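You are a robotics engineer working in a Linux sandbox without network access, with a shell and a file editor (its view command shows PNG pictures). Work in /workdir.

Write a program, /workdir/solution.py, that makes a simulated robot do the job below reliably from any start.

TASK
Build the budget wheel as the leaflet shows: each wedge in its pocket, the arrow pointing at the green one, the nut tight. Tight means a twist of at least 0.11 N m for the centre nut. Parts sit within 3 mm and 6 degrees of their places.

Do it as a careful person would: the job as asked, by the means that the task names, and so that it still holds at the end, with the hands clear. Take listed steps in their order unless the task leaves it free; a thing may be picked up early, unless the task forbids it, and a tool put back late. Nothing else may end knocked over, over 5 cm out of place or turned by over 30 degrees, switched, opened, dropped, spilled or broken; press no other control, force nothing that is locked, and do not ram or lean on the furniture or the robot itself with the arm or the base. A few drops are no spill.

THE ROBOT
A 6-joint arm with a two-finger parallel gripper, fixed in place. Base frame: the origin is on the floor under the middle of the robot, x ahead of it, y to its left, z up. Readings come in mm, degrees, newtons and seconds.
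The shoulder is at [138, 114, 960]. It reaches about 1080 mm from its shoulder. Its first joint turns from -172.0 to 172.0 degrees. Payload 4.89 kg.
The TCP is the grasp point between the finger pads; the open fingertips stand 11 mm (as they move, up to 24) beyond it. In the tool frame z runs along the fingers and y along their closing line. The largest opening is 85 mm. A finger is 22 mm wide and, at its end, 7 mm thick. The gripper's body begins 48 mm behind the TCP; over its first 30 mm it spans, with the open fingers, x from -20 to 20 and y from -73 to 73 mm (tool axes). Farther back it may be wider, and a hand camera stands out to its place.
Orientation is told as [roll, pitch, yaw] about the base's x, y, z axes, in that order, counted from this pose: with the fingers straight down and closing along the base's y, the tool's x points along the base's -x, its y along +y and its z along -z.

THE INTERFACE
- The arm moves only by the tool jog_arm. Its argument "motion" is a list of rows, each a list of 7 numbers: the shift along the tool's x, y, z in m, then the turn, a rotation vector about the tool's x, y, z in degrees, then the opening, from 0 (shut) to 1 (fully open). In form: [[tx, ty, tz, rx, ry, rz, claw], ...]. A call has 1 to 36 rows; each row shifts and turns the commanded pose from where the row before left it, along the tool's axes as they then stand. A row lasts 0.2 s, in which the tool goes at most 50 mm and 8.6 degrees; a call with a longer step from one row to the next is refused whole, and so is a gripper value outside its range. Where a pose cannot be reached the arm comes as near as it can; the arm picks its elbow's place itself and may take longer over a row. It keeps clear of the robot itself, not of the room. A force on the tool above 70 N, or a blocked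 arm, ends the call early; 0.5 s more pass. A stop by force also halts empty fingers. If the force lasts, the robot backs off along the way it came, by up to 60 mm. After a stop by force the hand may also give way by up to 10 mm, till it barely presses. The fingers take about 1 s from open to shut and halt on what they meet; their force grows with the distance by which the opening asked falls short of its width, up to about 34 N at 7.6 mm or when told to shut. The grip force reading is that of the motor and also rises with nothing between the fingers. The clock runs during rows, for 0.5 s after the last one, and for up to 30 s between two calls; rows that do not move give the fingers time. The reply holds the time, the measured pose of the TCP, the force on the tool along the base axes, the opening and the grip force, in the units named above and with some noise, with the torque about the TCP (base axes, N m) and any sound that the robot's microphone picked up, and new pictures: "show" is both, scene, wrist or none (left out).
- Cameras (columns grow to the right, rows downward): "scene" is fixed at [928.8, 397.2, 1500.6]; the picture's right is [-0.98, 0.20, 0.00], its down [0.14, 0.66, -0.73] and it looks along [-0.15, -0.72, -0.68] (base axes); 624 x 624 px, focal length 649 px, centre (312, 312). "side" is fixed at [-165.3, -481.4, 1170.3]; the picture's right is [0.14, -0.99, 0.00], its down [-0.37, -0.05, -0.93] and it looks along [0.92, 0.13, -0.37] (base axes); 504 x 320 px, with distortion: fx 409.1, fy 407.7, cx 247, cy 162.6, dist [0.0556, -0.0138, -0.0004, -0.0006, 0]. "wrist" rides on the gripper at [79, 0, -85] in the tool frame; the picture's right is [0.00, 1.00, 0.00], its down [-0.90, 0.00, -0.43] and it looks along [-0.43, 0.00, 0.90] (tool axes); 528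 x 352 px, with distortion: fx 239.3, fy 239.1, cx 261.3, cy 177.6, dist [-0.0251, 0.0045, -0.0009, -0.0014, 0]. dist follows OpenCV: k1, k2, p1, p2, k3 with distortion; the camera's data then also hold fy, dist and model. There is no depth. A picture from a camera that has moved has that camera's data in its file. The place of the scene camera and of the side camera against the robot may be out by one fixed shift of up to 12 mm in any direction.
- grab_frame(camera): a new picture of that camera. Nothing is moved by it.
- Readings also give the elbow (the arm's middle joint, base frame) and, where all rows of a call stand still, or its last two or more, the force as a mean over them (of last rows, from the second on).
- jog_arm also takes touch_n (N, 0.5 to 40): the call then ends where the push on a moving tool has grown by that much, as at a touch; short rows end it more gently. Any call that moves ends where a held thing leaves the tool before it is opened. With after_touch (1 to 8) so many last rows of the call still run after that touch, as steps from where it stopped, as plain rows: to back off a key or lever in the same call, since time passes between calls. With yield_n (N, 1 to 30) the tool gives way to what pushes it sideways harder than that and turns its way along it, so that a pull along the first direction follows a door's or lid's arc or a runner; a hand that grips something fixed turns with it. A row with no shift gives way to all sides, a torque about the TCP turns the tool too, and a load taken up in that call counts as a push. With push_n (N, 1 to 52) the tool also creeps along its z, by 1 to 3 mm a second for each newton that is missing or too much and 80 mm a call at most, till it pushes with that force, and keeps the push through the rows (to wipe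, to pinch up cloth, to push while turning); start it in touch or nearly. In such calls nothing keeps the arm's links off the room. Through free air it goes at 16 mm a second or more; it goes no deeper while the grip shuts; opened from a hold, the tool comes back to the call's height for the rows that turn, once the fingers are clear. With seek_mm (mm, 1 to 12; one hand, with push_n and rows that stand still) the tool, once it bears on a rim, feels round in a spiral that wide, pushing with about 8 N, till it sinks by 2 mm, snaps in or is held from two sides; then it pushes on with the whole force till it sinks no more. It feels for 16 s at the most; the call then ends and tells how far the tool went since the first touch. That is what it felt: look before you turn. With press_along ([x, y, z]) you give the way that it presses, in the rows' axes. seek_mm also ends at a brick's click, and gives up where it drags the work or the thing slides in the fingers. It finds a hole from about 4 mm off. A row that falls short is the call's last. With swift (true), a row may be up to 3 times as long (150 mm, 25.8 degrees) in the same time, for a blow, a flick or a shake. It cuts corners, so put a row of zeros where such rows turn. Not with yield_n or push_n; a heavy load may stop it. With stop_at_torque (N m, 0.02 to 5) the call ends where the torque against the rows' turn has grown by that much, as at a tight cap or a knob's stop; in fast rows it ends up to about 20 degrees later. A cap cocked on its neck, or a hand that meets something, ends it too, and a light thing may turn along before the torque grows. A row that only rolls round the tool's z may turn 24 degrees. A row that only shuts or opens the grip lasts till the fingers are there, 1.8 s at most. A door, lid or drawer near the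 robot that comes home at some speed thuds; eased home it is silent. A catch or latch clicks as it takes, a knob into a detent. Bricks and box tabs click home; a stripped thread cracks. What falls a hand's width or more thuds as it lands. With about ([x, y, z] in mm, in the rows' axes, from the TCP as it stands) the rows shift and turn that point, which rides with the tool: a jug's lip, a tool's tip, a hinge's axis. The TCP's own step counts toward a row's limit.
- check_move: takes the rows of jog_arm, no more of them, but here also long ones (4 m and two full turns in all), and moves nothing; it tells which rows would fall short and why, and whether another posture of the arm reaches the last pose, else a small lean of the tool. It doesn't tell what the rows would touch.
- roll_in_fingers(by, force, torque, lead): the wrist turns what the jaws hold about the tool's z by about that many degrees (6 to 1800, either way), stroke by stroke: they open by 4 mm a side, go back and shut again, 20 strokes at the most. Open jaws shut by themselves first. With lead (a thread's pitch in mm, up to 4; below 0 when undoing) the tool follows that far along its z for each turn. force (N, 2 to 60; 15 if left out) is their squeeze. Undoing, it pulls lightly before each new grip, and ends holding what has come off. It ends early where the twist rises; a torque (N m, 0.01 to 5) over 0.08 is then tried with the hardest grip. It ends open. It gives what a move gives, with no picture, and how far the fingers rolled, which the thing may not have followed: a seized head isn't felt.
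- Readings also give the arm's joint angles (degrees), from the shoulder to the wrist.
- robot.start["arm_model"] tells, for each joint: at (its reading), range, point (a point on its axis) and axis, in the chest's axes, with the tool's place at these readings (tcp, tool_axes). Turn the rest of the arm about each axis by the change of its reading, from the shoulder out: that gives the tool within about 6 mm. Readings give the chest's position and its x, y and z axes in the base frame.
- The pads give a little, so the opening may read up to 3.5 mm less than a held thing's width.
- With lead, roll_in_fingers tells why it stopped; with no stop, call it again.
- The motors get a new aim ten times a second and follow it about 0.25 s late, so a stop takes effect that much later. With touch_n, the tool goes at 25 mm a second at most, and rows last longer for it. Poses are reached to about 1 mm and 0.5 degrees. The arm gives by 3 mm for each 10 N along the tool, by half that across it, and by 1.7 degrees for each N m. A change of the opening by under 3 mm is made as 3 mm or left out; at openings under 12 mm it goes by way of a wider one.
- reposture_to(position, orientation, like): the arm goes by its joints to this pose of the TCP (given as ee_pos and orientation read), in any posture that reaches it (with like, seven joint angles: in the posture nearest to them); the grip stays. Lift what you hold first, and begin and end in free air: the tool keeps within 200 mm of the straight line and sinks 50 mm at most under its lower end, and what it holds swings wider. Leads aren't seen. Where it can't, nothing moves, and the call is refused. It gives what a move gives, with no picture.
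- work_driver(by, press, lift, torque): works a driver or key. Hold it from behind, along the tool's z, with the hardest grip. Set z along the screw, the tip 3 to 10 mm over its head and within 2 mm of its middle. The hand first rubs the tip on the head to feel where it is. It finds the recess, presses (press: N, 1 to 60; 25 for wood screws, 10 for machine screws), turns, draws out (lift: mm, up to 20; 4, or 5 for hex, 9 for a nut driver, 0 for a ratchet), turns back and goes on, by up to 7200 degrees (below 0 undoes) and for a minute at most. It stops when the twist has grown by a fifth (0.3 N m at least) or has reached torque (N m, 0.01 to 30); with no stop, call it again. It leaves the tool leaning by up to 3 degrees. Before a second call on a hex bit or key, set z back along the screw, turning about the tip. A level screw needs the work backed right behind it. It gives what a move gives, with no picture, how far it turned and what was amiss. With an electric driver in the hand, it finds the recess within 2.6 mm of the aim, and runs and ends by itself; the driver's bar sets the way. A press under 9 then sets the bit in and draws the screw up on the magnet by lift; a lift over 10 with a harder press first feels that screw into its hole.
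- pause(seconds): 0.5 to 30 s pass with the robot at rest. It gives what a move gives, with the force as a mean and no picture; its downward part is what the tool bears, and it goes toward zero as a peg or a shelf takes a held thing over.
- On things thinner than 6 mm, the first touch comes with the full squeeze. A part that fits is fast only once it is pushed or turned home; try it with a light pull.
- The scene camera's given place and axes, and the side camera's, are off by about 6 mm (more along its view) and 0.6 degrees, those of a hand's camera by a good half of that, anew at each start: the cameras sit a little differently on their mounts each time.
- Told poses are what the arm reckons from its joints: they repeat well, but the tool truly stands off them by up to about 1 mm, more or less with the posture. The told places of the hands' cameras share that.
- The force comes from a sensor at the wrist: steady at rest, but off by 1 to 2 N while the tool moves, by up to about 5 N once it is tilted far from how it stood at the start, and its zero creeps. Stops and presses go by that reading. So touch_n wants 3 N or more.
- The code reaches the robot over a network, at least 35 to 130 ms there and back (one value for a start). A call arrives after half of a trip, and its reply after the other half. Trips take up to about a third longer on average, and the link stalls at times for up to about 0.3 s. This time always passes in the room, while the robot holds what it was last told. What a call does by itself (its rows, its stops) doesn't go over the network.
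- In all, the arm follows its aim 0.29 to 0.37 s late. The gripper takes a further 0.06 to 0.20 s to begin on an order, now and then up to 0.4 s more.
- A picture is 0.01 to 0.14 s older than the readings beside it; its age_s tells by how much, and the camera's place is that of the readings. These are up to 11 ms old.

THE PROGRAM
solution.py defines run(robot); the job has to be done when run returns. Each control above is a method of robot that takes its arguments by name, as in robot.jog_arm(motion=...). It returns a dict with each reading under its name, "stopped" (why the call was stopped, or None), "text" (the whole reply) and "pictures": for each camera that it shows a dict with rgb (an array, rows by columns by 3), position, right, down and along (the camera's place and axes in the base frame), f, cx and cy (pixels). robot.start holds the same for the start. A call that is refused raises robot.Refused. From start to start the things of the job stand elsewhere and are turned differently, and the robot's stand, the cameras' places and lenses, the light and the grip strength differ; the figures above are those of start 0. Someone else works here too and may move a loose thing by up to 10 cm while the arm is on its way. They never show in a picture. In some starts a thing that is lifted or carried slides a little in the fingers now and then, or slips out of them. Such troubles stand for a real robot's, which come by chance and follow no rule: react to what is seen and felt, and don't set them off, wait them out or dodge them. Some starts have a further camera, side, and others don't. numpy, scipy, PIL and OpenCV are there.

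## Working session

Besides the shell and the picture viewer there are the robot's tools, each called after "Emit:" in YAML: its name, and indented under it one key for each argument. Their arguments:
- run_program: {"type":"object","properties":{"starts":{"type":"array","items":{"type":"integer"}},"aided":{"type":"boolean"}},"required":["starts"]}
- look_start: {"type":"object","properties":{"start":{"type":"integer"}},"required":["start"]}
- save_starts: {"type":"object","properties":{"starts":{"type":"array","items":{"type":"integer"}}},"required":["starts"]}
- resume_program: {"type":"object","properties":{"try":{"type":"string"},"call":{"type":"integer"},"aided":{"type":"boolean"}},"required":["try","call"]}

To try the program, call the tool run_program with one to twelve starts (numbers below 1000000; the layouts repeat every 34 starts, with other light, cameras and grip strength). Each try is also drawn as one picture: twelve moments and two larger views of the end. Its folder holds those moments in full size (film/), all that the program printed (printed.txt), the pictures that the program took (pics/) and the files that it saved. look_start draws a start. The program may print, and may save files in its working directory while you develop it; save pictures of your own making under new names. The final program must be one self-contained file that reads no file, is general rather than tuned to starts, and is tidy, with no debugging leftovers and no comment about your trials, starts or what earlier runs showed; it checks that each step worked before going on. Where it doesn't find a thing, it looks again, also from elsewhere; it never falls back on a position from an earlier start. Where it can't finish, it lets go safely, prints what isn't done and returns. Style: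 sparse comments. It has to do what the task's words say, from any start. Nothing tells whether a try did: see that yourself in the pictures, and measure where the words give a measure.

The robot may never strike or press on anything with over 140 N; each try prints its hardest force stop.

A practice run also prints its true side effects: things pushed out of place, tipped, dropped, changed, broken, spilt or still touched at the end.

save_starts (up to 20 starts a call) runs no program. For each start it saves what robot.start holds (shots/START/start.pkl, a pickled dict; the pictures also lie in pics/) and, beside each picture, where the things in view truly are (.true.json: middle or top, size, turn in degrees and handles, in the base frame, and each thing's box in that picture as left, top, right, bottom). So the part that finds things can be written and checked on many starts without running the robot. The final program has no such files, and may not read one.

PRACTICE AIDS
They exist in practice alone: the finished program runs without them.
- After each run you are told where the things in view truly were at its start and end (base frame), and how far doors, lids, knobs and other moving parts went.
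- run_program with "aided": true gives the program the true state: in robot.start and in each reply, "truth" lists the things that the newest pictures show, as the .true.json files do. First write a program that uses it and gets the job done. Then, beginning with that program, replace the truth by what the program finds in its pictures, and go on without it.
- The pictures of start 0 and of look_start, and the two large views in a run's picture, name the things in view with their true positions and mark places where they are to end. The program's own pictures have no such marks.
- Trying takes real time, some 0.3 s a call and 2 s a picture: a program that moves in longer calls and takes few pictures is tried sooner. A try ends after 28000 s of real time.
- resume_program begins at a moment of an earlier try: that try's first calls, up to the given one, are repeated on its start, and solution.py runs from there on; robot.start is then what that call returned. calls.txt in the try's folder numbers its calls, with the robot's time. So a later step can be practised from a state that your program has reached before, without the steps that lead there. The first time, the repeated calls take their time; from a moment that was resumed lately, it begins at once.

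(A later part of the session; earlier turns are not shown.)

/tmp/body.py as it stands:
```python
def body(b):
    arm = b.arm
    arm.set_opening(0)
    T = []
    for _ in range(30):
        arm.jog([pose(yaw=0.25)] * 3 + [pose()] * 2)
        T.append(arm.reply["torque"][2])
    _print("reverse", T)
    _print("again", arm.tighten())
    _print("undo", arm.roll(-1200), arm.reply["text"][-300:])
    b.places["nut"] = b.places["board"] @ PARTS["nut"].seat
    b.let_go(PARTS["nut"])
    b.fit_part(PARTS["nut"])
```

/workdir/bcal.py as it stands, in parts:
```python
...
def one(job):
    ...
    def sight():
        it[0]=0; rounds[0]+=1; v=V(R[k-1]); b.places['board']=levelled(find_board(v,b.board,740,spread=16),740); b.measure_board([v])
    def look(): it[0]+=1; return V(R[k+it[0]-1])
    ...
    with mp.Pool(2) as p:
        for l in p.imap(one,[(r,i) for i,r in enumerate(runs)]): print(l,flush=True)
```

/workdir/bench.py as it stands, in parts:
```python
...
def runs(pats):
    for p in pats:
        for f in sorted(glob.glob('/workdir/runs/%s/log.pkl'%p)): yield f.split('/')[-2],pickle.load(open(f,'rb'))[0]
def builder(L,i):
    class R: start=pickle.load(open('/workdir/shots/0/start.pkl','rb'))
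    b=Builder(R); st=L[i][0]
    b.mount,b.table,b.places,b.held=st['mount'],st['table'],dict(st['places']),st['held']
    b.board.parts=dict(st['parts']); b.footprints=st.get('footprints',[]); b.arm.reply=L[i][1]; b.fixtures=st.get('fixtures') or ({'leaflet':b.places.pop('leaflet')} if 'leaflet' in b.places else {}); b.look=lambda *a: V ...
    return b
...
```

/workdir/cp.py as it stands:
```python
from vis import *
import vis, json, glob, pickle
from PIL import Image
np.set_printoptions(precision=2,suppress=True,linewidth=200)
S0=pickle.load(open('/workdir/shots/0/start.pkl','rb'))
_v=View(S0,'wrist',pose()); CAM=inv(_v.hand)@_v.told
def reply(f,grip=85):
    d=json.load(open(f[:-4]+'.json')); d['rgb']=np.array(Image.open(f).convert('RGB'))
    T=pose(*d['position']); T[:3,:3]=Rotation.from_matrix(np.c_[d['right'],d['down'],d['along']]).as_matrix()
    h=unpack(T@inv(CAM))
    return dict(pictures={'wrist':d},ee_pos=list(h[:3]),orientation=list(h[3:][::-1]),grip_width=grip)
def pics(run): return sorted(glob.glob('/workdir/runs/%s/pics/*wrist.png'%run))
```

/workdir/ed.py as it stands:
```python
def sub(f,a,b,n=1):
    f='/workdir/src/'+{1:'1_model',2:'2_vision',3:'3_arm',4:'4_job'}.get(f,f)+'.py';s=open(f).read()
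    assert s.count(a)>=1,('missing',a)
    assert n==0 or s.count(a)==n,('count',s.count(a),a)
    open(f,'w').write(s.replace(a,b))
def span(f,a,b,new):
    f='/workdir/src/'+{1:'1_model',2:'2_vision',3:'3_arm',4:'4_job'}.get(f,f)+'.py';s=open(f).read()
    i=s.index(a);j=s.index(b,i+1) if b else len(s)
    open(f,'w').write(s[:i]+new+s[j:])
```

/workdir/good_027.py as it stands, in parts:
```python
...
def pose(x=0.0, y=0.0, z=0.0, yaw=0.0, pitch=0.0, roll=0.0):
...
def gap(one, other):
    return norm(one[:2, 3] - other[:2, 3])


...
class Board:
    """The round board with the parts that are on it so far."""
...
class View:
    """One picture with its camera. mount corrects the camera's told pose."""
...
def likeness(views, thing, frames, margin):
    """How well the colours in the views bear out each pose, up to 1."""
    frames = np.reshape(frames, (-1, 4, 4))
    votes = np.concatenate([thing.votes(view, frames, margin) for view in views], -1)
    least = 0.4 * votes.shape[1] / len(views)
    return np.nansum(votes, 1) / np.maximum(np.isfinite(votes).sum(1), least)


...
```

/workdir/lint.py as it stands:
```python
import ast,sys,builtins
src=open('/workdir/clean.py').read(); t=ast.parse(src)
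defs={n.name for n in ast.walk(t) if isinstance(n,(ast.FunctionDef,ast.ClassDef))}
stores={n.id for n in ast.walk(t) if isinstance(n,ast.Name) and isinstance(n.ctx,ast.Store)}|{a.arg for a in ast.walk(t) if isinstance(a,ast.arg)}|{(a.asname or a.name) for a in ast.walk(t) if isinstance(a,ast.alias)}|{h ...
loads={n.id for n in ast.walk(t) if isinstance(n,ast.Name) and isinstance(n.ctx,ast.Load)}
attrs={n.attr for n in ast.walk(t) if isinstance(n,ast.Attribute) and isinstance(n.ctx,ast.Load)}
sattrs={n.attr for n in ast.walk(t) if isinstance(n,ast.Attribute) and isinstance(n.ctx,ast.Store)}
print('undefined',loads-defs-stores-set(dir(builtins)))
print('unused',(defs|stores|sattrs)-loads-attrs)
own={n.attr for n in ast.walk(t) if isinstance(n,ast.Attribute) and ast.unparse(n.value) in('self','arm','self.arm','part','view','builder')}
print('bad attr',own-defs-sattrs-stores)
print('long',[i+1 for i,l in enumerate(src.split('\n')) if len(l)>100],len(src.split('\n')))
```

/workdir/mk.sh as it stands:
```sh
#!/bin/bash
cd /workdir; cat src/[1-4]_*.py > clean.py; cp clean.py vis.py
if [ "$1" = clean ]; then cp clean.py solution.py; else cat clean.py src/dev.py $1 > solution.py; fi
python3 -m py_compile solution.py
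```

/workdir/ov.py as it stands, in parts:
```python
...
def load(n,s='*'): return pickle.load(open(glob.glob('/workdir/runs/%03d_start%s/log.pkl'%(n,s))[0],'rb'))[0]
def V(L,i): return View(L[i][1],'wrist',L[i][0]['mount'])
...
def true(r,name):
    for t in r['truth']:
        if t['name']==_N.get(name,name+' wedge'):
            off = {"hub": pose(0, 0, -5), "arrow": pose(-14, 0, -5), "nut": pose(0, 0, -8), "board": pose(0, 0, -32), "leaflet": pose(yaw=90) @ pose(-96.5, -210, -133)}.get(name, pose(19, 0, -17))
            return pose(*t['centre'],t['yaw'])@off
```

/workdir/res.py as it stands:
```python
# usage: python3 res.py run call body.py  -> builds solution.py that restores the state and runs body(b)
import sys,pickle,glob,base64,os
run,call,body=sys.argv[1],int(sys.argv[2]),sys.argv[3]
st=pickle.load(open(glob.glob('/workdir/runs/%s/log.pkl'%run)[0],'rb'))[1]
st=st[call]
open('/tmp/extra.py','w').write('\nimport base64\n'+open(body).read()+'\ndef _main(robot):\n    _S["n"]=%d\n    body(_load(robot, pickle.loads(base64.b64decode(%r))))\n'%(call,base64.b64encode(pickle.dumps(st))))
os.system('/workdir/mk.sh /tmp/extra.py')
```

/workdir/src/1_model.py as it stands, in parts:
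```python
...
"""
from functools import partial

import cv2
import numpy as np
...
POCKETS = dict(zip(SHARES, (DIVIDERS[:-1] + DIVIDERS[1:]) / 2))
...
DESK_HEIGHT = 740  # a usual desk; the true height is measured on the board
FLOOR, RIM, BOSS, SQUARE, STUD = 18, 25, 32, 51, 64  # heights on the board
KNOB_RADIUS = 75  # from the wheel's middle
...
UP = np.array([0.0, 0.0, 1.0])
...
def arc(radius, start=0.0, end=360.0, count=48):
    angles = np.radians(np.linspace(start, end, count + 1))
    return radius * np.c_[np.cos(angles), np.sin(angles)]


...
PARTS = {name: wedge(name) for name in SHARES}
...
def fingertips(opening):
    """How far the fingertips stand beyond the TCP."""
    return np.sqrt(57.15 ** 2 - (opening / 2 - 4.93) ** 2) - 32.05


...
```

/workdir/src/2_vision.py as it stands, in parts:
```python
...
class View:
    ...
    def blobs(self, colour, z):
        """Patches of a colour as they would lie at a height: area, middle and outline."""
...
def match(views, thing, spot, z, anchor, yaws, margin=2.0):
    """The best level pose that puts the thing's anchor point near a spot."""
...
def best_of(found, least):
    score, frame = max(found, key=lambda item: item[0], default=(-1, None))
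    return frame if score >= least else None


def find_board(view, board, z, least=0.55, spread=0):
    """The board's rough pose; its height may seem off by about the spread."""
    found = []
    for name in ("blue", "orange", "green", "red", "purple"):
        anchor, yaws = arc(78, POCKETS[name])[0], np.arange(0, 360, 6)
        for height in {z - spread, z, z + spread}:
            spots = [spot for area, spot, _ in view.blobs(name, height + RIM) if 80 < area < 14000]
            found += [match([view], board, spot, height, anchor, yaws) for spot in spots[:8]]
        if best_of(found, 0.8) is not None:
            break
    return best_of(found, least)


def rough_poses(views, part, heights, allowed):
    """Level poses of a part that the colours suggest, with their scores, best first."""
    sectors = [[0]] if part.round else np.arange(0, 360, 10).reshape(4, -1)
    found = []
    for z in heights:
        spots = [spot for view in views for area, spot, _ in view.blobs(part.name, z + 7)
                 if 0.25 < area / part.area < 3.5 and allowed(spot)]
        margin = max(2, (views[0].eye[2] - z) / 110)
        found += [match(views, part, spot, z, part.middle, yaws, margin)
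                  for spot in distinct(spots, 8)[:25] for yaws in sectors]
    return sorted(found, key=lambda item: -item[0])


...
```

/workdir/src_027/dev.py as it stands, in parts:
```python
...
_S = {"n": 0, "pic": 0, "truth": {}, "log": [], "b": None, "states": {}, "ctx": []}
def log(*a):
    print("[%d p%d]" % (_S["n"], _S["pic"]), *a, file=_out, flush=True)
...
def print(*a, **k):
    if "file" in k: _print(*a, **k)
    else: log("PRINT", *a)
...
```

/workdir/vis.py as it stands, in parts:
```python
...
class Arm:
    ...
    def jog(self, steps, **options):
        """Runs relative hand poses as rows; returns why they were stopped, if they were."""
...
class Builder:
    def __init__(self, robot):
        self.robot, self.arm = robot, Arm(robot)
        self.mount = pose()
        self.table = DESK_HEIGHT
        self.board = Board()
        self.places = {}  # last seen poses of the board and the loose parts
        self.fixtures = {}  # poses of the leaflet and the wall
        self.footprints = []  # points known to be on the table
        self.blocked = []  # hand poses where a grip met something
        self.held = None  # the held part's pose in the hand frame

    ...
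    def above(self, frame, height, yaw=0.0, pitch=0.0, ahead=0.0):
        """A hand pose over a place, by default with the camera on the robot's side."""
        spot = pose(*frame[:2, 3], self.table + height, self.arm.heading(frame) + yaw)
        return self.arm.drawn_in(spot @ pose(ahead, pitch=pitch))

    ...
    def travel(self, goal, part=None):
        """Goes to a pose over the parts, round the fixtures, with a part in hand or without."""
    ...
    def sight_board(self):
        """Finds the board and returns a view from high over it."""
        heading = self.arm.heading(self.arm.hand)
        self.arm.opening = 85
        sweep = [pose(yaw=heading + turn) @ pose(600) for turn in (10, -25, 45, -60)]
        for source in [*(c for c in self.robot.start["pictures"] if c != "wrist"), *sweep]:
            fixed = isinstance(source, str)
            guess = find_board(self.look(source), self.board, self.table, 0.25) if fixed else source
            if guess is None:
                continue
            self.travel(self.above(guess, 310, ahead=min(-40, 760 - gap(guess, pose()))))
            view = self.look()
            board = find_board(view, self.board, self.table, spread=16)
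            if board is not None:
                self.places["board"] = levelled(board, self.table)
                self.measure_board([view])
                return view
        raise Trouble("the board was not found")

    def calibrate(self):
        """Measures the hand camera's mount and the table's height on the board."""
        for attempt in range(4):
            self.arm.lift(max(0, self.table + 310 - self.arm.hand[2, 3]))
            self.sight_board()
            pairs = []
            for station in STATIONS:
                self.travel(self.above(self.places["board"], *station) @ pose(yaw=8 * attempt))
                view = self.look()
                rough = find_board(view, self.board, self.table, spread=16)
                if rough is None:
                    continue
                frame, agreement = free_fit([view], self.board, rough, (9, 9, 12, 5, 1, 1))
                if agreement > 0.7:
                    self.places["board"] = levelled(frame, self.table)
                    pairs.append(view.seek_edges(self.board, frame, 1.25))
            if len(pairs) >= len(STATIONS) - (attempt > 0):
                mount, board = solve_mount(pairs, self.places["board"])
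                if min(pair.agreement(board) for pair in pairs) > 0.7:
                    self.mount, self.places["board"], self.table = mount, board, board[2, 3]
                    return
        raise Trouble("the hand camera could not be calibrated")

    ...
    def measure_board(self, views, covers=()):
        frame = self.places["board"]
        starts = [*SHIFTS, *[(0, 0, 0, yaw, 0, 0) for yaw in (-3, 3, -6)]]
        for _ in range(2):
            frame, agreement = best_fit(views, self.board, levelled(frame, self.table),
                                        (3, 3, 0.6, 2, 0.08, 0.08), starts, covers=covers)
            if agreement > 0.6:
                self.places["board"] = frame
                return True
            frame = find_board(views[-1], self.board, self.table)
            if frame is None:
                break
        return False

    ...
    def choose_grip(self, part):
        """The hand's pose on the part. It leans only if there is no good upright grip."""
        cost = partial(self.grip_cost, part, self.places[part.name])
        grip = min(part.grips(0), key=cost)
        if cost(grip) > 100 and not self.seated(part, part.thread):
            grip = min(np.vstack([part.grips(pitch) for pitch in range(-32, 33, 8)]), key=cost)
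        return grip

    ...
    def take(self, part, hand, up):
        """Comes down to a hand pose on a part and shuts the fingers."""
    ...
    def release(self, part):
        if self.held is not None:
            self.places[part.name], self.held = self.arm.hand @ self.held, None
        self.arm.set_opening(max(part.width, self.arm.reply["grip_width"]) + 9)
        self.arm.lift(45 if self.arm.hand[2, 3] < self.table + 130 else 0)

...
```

```bash
cd /workdir && ./py - <<'EOF'
from ed import *
span(2,'def find_board(','def rough_poses','''def find_board(view, board, heights, least=0.55):
    found = []
    for name, z in product(("blue", "orange", "green", "red", "purple"), heights):
        anchor = arc(78, POCKETS[name])[0]
        spots = [spot for area, spot, _ in view.blobs(name, z + RIM) if 80 < area < 14000]
        found += [match([view], board, spot, z, anchor, np.arange(0, 360, 6)) for spot in spots[:8]]
        if best_of(found, 0.78) is not None:
            break
    return best_of(found, least)


''')
sub(1,'from functools import partial\n','from functools import partial\nfrom itertools import product\n')
sub(4,'self.table, spread=16)','self.table + DEPTHS)',2)
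sub(4,'find_board(views[-1], self.board, self.table)','find_board(views[-1], self.board, [self.table])')
sub(4,'''            fixed = isinstance(source, str)
            guess = find_board(self.look(source), self.board, self.table, 0.25) if fixed else source
            if guess is None:
                continue
''','''            if isinstance(guess, str):
                guess = find_board(self.look(guess), self.board, [self.table], 0.25)
            if guess is None:
                continue
''')
sub(4,'for source in [*(c for','for guess in [*(c for')
sub(1,'''FLOOR, RIM,''','''DEPTHS = np.array([0, -8, 8, -16, 16, -24, 24])  # how far off an uncalibrated camera may see it
FLOOR, RIM,''')
s=open('bcal.py').read().replace("740,spread=16)","740+DEPTHS)").replace("[(r,i) for i,r in enumerate(runs)]","[(r,i+100) for i,r in enumerate(runs) if r not in ('018_start30','018_start7','020_start7010','027_start955099')]")
open('bcal.py','w').write(s)
EOF
./mk.sh; ./py lint.py; OMP_NUM_THREADS=1 OPENBLAS_NUM_THREADS=1 timeout 570 ./py bcal.py | tr -s ' ' | sed 's/ own.*//' 
```

```text
undefined set()
unused {'__init__', 'run', '_'}
bad attr set()
long [] 1341
017_start18 ok 1 table 739.9 mount [ 4.7 2. -1.8 -0.5 0.6 -0.8]
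017_start19 ok 1 table 739.5 mount [ 4.6 5.1 -0. -0.1 -0.1 -0.4]
017_start20 ok 1 table 740.0 mount [ -1.3 -5.6 -11.3 0.3 0.4 -0.5]
017_start22 ok 1 table 739.8 mount [-6.8 5.4 -0.2 0.1 -0.3 0.5]
017_start23 ok 1 table 740.3 mount [-2.1 -3.6 -1.4 -0.4 0.1 0.3]
017_start24 ok 1 table 739.7 mount [ -1.4 -8. -14.4 0.2 0. -0.9]
017_start25 ok 1 table 739.3 mount [-4.2 -0.7 5.2 -0. -0.5 0.6]
017_start26 ok 1 table 740.1 mount [-0. 7.2 -4.1 -0.7 0.8 -0.2]
017_start27 ok 1 table 738.6 mount [-13.5 -6.4 -15.2 0.4 -0.4 -1. ]
017_start28 ok 1 table 739.2 mount [-4. -3.7 4.3 0.8 -0.5 -0.2]
018_start10 ok 1 table 740.6 mount [ 2. 1.3 -9.8 -0.1 0.9 -0.2]
018_start11 ok 1 table 739.9 mount [ 0.1 3. -0.9 0.5 -0.2 -1.1]
018_start17 ok 1 table 739.7 mount [ 5.3 -10.5 7.2 -0.1 0.6 -0.9]
018_start25 ok 1 table 739.3 mount [-7.1 -1.5 9.2 1. -0.5 -1.4]
018_start29 ok 1 table 739.6 mount [ 5.7 -3.7 6. 0. -0.8 0. ]
018_start31 ok 1 table 739.9 mount [ 1.8 -3.9 -6.2 0.3 0.1 -0.5]
018_start32 ok 1 table 740.2 mount [ 1.2 -3.1 3.7 -1.2 0.8 -0.1]
018_start33 ok 1 table 740.2 mount [ 0.9 -1.5 -6. 1.2 -0. -0.1]
020_start11236 ok 1 table 739.6 mount [ 1.7 -5.3 -1.8 0.8 -0.9 0.6]
020_start20417 ok 1 table 739.9 mount [-0.6 0.5 6.2 0.6 -0.5 -0.3]
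020_start31562 ok 1 table 740.2 mount [ 5.3 1.2 2.2 -0.6 0.4 0.3]
020_start3400 ok 1 table 740.1 mount [ 2.8 0.3 -7.9 0.1 -0.5 -0.3]
020_start45879 ok 1 table 739.6 mount [ 6.2 1. 10.6 0.3 -0.4 -0.1]
020_start5104 ok 1 table 740.0 mount [ 9.6 10.5 1.8 0.1 0.8 -0.2]
020_start60331 ok 1 table 740.2 mount [ -0.1 -0.1 -16.9 -0.2 0.7 -0.4]
020_start77148 ok 1 table 740.2 mount [-6.3 7.2 8.3 -0.3 -0.8 -0.2]
020_start9023 ok 1 table 740.0 mount [ 0.1 4.8 8.4 -0.5 -0.2 0.5]
027_start103979 ok 1 table 740.3 mount [ 0.2 -3.5 7. -0.1 -0.1 -0.8]
027_start182156 ok 1 table 740.3 mount [ 2.3 -6.3 8.7 -0.1 -0.8 -0.6]
027_start243166 ok 1 table 740.1 mount [ 0. -3.4 20.5 -0.1 -0.3 0.4]
027_start256620 ok 1 table 740.2 mount [ 8.5 -0.8 6.9 0.8 -0.6 -0.6]
027_start279794 ok 1 table 739.8 mount [-1.4 1. 0. 0.5 0.4 0.2]
027_start323603 ok 1 table 739.8 mount [-4.3 -5.1 3.4 0.6 -1.5 0.6]
027_start535893 ok 1 table 740.0 mount [ -0.1 2.9 -17.9 -0.8 -0.5 0.1]
027_start597611 ok 1 table 739.5 mount [-0.4 5.7 8.5 0.3 0.2 0.7]
027_start789919 ok 1 table 740.4 mount [ 8.8 1.9 11.9 1. 0.5 -0.5]
027_start790465 ok 1 table 740.6 mount [-0.6 5.8 -2.1 0.3 -0.2 -0.8]
027_start950865 ok 1 table 740.2 mount [ 2. -9.8 2.7 -1. 0.8 -0.4]
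```

```bash
cd /workdir && ./py - <<'EOF'
from cp import *
import importlib.util
sp=importlib.util.spec_from_file_location('g27','good_027.py'); G=importlib.util.module_from_spec(sp); sp.loader.exec_module(G)
for n in range(34):
    S=pickle.load(open('shots/%d/start.pkl'%n,'rb')); out=[]
    T=[t for f in glob.glob('shots/%d/pics/*.true.json'%n) for t in (lambda j: j if isinstance(j,list) else next(v for v in j.values() if isinstance(v,list)))(json.load(open(f))) if t['name']=='round budget board'][0]
    for c in S['pictures']:
        if c=='wrist': continue
        for M,z in ((G,740),(vis,[740])):
            f=M.find_board(M.View(S,c,pose()),M.Board(),z,0.25)
            out.append('-' if f is None else int(norm(f[:2,3]-T['centre'][:2])))
    print(n,out,end='; ')
print()
from bench import *
sc=[]
for name,L in runs(['018*','021*']):
    o=[]
    for i,(st,r) in enumerate(L):
        if st['ctx'] and (st['ctx'][-1].startswith('empty') or (st['ctx'][-1].startswith('insert') and i%7==0)) and 'wrist' in r['pictures']:
            b=builder(L,i); v=V(L,i); f=find_board(v,b.board,[b.table],0)
            o.append('%s%.2f/%d'%(st['ctx'][-1][0],likeness([v],b.board,f,2)[0],gap(f,b.places['board'])))
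    print(name,*o)
EOF
```

```text
0 [4, 4, 18, 17]; 1 [7, 7, '-', '-']; 2 [25, 26, 10, 9]; 3 [9, 9, 1, 2]; 4 [16, 16, '-', '-']; 5 [15, 15, 485, 487]; 6 [5, 5, 34, 35]; 7 [23, 23, 499, 499]; 8 [5, 5, 349, 349]; 9 [5, 4, 1488, 1494]; 10 [19, 18, 897, 910]; 11 [9, 9, 279, 280]; 12 [20, 19, 11, 808]; 13 [7, 7, 943, 328]; 14 [5, 5, 345, 467]; 15 [20, 20, 366, 365]; 16 [46, 48, 27, 26]; 17 [12, 12, 214, 195]; 18 [18, 19, 1138, '-']; 19 [7, 7, 10, 10]; 20 [7, 7, 25, 25]; 21 [35, 35, 397, 399]; 22 [18, 19, 787, 779]; 23 [13, 13, 321, 320]; 24 [15, 14, 585, 581]; 25 [28, 28, 526, 411]; 26 [15, 15, 18, 344]; 27 [4, 4, '-', '-']; 28 [12, 13, 21, 1696]; 29 [16, 15, '-', '-']; 30 [20, 20, '-', '-']; 31 [3, 3, 490, 1731]; 32 [7, 7, '-', '-']; 33 [33, 32, 395, 275]; 
018_start10 i0.88/0 i0.88/2 e0.69/3 i0.80/4
018_start11 i0.82/0 i0.76/6 e0.73/2
018_start17 i0.88/0 i0.87/2 i0.74/1 i0.88/2 e0.85/2
018_start25 i0.87/0 i0.81/2 i0.71/3 e0.90/3 i0.87/3 i0.86/3 i0.86/4
018_start29 i0.88/0 i0.92/1 e0.73/1 i0.89/3 i0.85/3
018_start30 i0.83/0 i0.78/5 e0.79/3
018_start31 i0.87/0 i0.89/1 i0.77/5 i0.93/1 e0.73/3 i0.75/1 i0.76/2
018_start32 i0.86/0 i0.97/1 e0.83/2 i0.89/2
018_start33 i0.87/0 i0.79/4 i0.89/2 i0.88/1 e0.83/3 i0.84/2 i0.85/3 i0.90/3
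018_start7 i0.89/0 i0.88/2 e0.69/3 i0.73/2
021_start60331 i0.88/0 i0.87/0 e0.75/0
021_start7010 i0.86/0 i0.88/2 i0.77/4 e0.81/2
021_start9023 i0.78/3 i0.77/12 e0.94/1 i0.80/2 i0.89/3 i0.89/4
```

```bash
cd /workdir && ./py - <<'EOF'
from ed import *
sub(4,'self.table + DEPTHS)','self.heights)',2)
sub(4,'find_board(views[-1], self.board, [self.table])','find_board(views[-1], self.board, self.heights)')
sub(4,'''        self.table = DESK_HEIGHT
''','''        self.table = DESK_HEIGHT
        self.heights = DESK_HEIGHT + DEPTHS  # where the hand camera may see the table
''')
sub(4,'''                    self.mount, self.places["board"], self.table = mount, board, board[2, 3]
''','''                    self.mount, self.places["board"] = mount, board
                    self.table, self.heights = board[2, 3], [board[2, 3]]
''')
span(4,'''        for guess in [*(c for''','''            self.travel(self.above(guess''','''        for guess in [self.places.get("board"), "scene", *sweep]:
            if isinstance(guess, str):
                guess = find_board(self.look(guess), self.board, [self.table], 0.25)
            if guess is None:
                continue
''')
EOF
./mk.sh; ./py - <<'EOF'
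from cp import *
fs=pics('027_start790465')[-12:]
print([f[-13:-10] for f in fs])
W=Image.new('RGB',(3*528,2*400))
for i,f in enumerate([fs[k] for k in (3,4,5,9,10,11)]): W.paste(Image.open(f).crop((130,100,394,300)).resize((528,400),Image.LANCZOS),(528*(i%3),400*(i//3)))
W.save('v/a.png')
EOF
sed -n 280,339p runs/027_start790465/calls.txt | awk '{printf "%s:%s ", $1, substr($4,1,4)}'
```

```text
['321', '323', '331', '333', '335', '338', '348', '351', '357', '360', '384', '386']
280:jog_ 281:grab 282:jog_ 283:jog_ 284:jog_ 285:jog_ 286:jog_ 287:jog_ 288:grab 289:jog_ 290:grab 291:jog_ 292:grab 293:jog_ 294:jog_ 295:grab 296:jog_ 297:jog_ 298:jog_ 299:jog_ 300:jog_ 301:jog_ 302:jog_ 303:jog_ 304:grab 305:jog_ 306:jog_ 307:grab 308:jog_ 309:jog_ 310:jog_ 311:jog_ 312:jog_ 313:grab 314:jog_ 315:jog_ 316:grab 317:jog_ 318:roll 319:jog_ 320:roll 321:jog_ 322:roll 323:jog_ 324:roll 325:jog_ 326:jog_ 327:roll 328:jog_ 329:roll 330:jog_ 331:roll 332:jog_ 333:jog_ 334:jog_ 335:jog_ 336:grab 337:jog_ 338:grab 339:jog_ 
```

View /workdir/v/a.png

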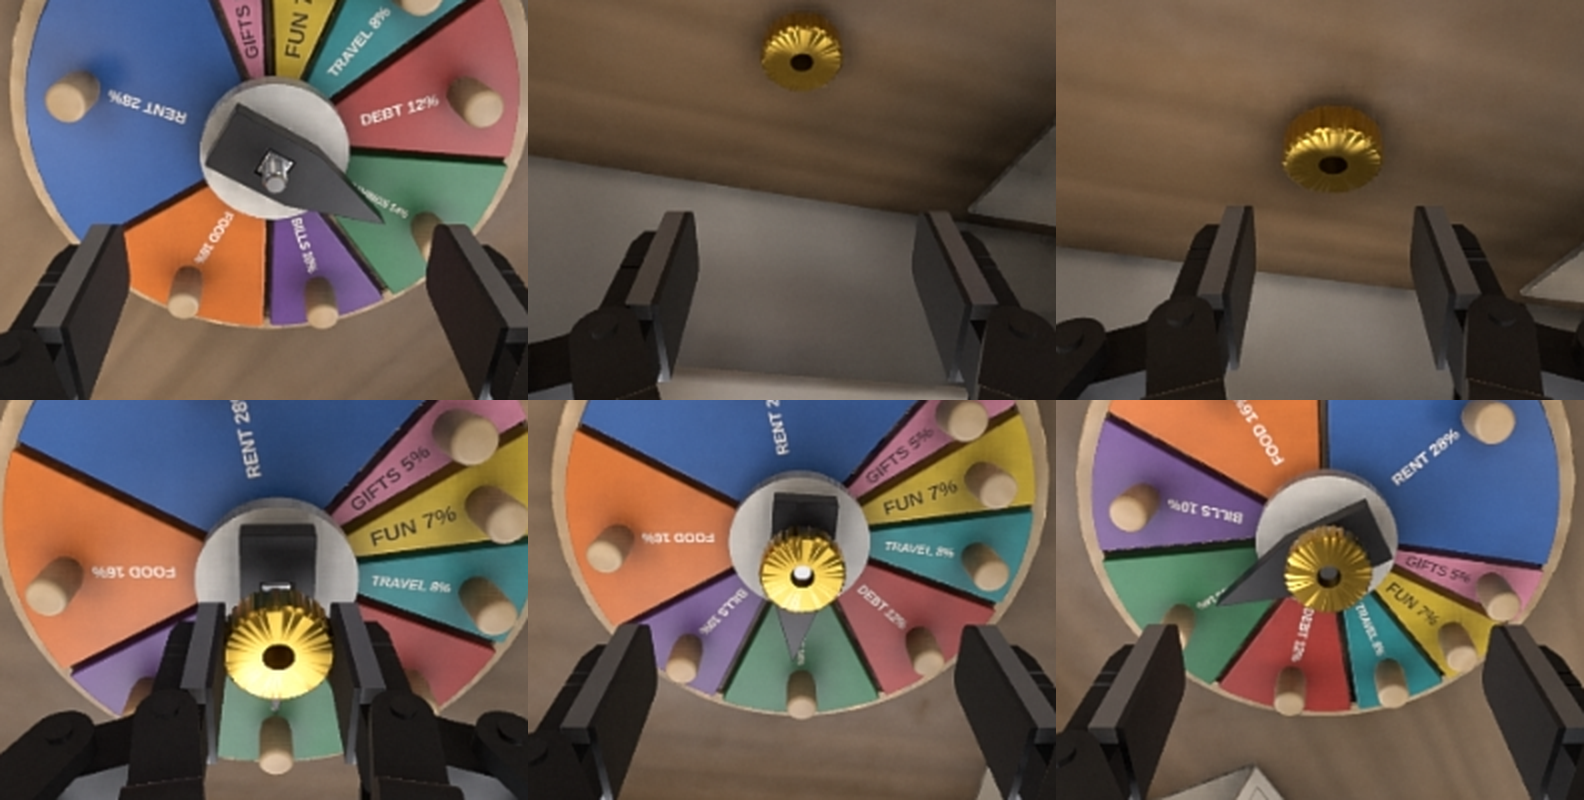

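```bash
cd /workdir && ./py - <<'EOF'
from cp import *
for d in sorted(glob.glob('runs/027_*')):
    fs=pics(d.split('/')[1])
    a,b=reply(fs[-3]),reply(fs[-2])
    print(d[-6:],'tips before insertion %.1f'%(a['ee_pos'][2]-fingertips(30)),' at the end of rolling %.1f'%(b['ee_pos'][2]-45-fingertips(30)),np.round(b['orientation'],1))
for f in sorted(glob.glob('runs/018*/log.pkl'))[:6]:
    S=pickle.load(open(f,'rb'))[1]
    print([round(float(s['reply']['ee_pos'][2]-fingertips(30)),1) for s in S.values() if 'screw:nut' in s['ctx'] and 'tighten' not in s['ctx']])
EOF
```

```text
103979 tips before insertion 813.2  at the end of rolling 798.2 [ -0.1  -0.5 -42.6]
182156 tips before insertion 812.8  at the end of rolling 796.4 [  0.4  -0.5 -46.9]
243166 tips before insertion 826.5  at the end of rolling 765.6 [ -0.1  25.1 -37.4]
256620 tips before insertion 813.8  at the end of rolling 797.0 [ -0.4  -0.2 -44. ]
279794 tips before insertion 812.0  at the end of rolling 796.9 [  0.   -0.3 -53. ]
323603 tips before insertion 812.3  at the end of rolling 796.3 [ -0.5  -0.7 -35.4]
535893 tips before insertion 812.6  at the end of rolling 797.2 [  0.1  -0.7 -42.4]
597611 tips before insertion 812.5  at the end of rolling 796.0 [ -0.   -0.3 -39.2]
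789919 tips before insertion 813.2  at the end of rolling 796.6 [  0.    0.  -43.3]
790465 tips before insertion 813.2  at the end of rolling 797.5 [  0.    0.6 -41.5]
950865 tips before insertion 812.7  at the end of rolling 798.0 [ -0.    0.1 -36.3]
955099 tips before insertion 812.3  at the end of rolling 795.5 [ -0.1  -0.5 -54.3]
[803.8, 803.1, 801.8, 801.4, 800.4, 800.8, 797.8, 799.0, 797.6, 797.7, 796.7]
[802.2, 801.7, 801.2, 800.3, 798.1, 797.5, 797.0, 795.8, 796.2, 795.1]
[803.4, 802.8, 801.8, 800.9, 800.1, 799.3, 798.2, 797.0, 796.2, 795.9]
[802.6, 801.3, 801.4, 801.2, 801.4, 801.1, 800.5, 799.7, 798.4, 798.5, 799.3, 798.2, 796.9, 796.8, 795.7, 795.7]
[802.7, 801.5, 801.4, 800.2, 798.8, 799.4, 798.4, 799.5, 798.4, 797.8, 796.4, 795.5, 795.3, 795.3, 795.8]
[803.3, 802.4, 802.0, 800.9, 800.2, 799.8, 799.6, 799.2, 799.6, 798.2, 797.2, 797.0]
```

```bash
cd /workdir && grep -n "seated arrow yes" runs/021_start60331/out.txt; cat > /tmp/b1.py <<'EOF'
def tr(b, tag):
    b.robot.grab_frame(camera="wrist")
    t = _S["truth"]
    log(tag, "board", t["round budget board"]["yaw"], t["round budget board"]["centre"], "arrow", t["pointer arrow"]["yaw"], t["pointer arrow"]["centre"], b.arm.reply["torque"])
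def body(b):
    arm = b.arm; part = PARTS["arrow"]
    b.places["arrow"] = b.places["board"] @ b.board.parts.pop("arrow")
    grip = b.choose_grip(part); arm.opening = 38
    b.travel(pose(z=40) @ b.places["arrow"] @ grip)
    b.take(part, b.places["arrow"] @ grip, UP)
    tr(b, "start")
    for s in (-1,) * 6 + (1,) * 10:
        arm.jog([pose(yaw=s)] * 2 + [pose()] * 2); tr(b, s)
    b.release(part)
EOF
./py res.py 021_start60331 $(grep "seated arrow yes" runs/021_start60331/out.txt | tail -1 | sed 's/\[\([0-9]*\) .*/\1/') /tmp/b1.py
```

```text
128:[282 p82] seated arrow yes [ 0.4  -0.1   0.09  2.03 -0.17 -0.1 ]
```

Emit:
resume_program:
  try: "021_start60331"
  call: 282
  aided: true

```text
start 60331: the program ran to its end; ended at 586 s after 40 calls; force stops 0; side effects: none; picture: runs/028_start60331/film.png
truly, at the start (base frame, mm): round budget board middle [672.0, -318.0, 772.0], turned -135.0 degrees; blue wedge middle [643.0, -599.0, 757.0], turned -141.0 degrees; orange wedge middle [768.0, -147.0, 757.0], turned 32.0 degrees; purple wedge middle [458.0, -359.0, 757.0], turned -145.0 degrees; green wedge middle [456.0, -564.0, 757.0], turned -160.0 degrees; red wedge middle [973.0, 21.0, 757.0], turned 120.0 degrees; teal wedge middle [571.0, -504.0, 757.0], turned -139.0 degrees; yellow wedge middle [812.0, 6.0, 757.0], turned -32.0 degrees; pink wedge middle [339.0, -471.0, 757.0], turned 19.0 degrees; hub disc middle [932.0, -100.0, 745.0], turned -120.0 degrees; pointer arrow middle [525.0, -431.0, 745.0], turned 156.0 degrees; centre nut middle [787.0, -413.0, 748.0], turned 118.0 degrees
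truly, at the end (base frame, mm): round budget board middle [669.0, -320.0, 772.0], turned -131.0 degrees; blue wedge middle [697.0, -272.0, 775.0], turned 60.0 degrees; orange wedge middle [627.0, -283.0, 775.0], turned 139.0 degrees; purple wedge middle [612.0, -325.0, 775.0], turned -175.0 degrees; green wedge middle [631.0, -362.0, 775.0], turned -131.0 degrees; red wedge middle [674.0, -376.0, 775.0], turned -84.0 degrees; teal wedge middle [706.0, -362.0, 775.0], turned -48.0 degrees; yellow wedge middle [721.0, -341.0, 775.0], turned -21.0 degrees; pink wedge middle [726.0, -320.0, 775.0], turned 0.0 degrees; hub disc middle [669.0, -320.0, 777.0], turned -136.0 degrees; pointer arrow middle [660.0, -332.0, 787.0], turned -126.0 degrees; centre nut middle [787.0, -413.0, 748.0], turned 118.0 degrees; wheel leaflet middle [1035.0, -208.0, 873.0], turned -135.0 degrees
truly, parts that move: third window handle turns from 0 (shut) to 90 (open) degrees: 0 at the start, 0 to 0 on the way, 0 at the end
```

```bash
cd /workdir && cat runs/028_start60331/out.txt | cut -c1-160
```

```text
[287 p0] take arrow [  0.37   0.   -26.76 179.87   0.2   -0.06] 24.0 43.7 t 554.9
[288 p0] start board -135.0 [669.0, -321.0, 772.0] arrow -133.0 [659.0, -331.0, 787.0] [0.0, -0.04, 0.03]
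[290 p1] -1 board -135.0 [669.0, -321.0, 772.0] arrow -135.0 [659.0, -330.0, 787.0] [0.02, 0.03, 0.03]
[292 p2] -1 board -135.0 [669.0, -321.0, 772.0] arrow -137.0 [659.0, -330.0, 787.0] [0.02, -0.03, 0.01]
[294 p3] -1 board -135.0 [669.0, -321.0, 772.0] arrow -139.0 [659.0, -330.0, 787.0] [-0.01, 0.05, 0.04]
[296 p4] -1 board -135.0 [669.0, -321.0, 772.0] arrow -140.0 [658.0, -330.0, 787.0] [-0.02, -0.05, 0.48]
[298 p5] -1 board -137.0 [669.0, -321.0, 772.0] arrow -142.0 [658.0, -329.0, 787.0] [-0.05, 0.06, 0.48]
[300 p6] -1 board -139.0 [669.0, -320.0, 772.0] arrow -144.0 [658.0, -329.0, 787.0] [0.04, 0.02, 0.42]
[302 p7] 1 board -139.0 [669.0, -320.0, 772.0] arrow -143.0 [658.0, -329.0, 787.0] [0.02, 0.04, 0.02]
[304 p8] 1 board -139.0 [669.0, -320.0, 772.0] arrow -141.0 [658.0, -329.0, 787.0] [0.03, 0.05, 0.03]
[306 p9] 1 board -139.0 [669.0, -320.0, 772.0] arrow -139.0 [659.0, -330.0, 787.0] [0.01, -0.02, 0.02]
[308 p10] 1 board -139.0 [669.0, -320.0, 772.0] arrow -137.0 [659.0, -330.0, 787.0] [-0.05, 0.01, 0.02]
[310 p11] 1 board -139.0 [669.0, -320.0, 772.0] arrow -135.0 [659.0, -330.0, 787.0] [0.02, 0.04, 0.0]
[312 p12] 1 board -139.0 [669.0, -320.0, 772.0] arrow -134.0 [659.0, -330.0, 787.0] [-0.04, -0.03, -0.39]
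[314 p13] 1 board -137.0 [669.0, -320.0, 772.0] arrow -132.0 [660.0, -331.0, 787.0] [0.01, 0.04, -0.38]
[316 p14] 1 board -135.0 [669.0, -320.0, 772.0] arrow -130.0 [660.0, -331.0, 787.0] [0.01, 0.0, -0.42]
[318 p15] 1 board -133.0 [669.0, -320.0, 772.0] arrow -128.0 [660.0, -331.0, 787.0] [-0.01, 0.06, -0.41]
[320 p16] 1 board -131.0 [669.0, -320.0, 772.0] arrow -126.0 [660.0, -332.0, 787.0] [-0.03, 0.01, -0.41]
[322 p16] END 585.5
```

```bash
cd /workdir && ./mk.sh clean && ./py lint.py
```

```text
undefined set()
unused {'run', '_', '__init__'}
bad attr set()
long [] 1343
```

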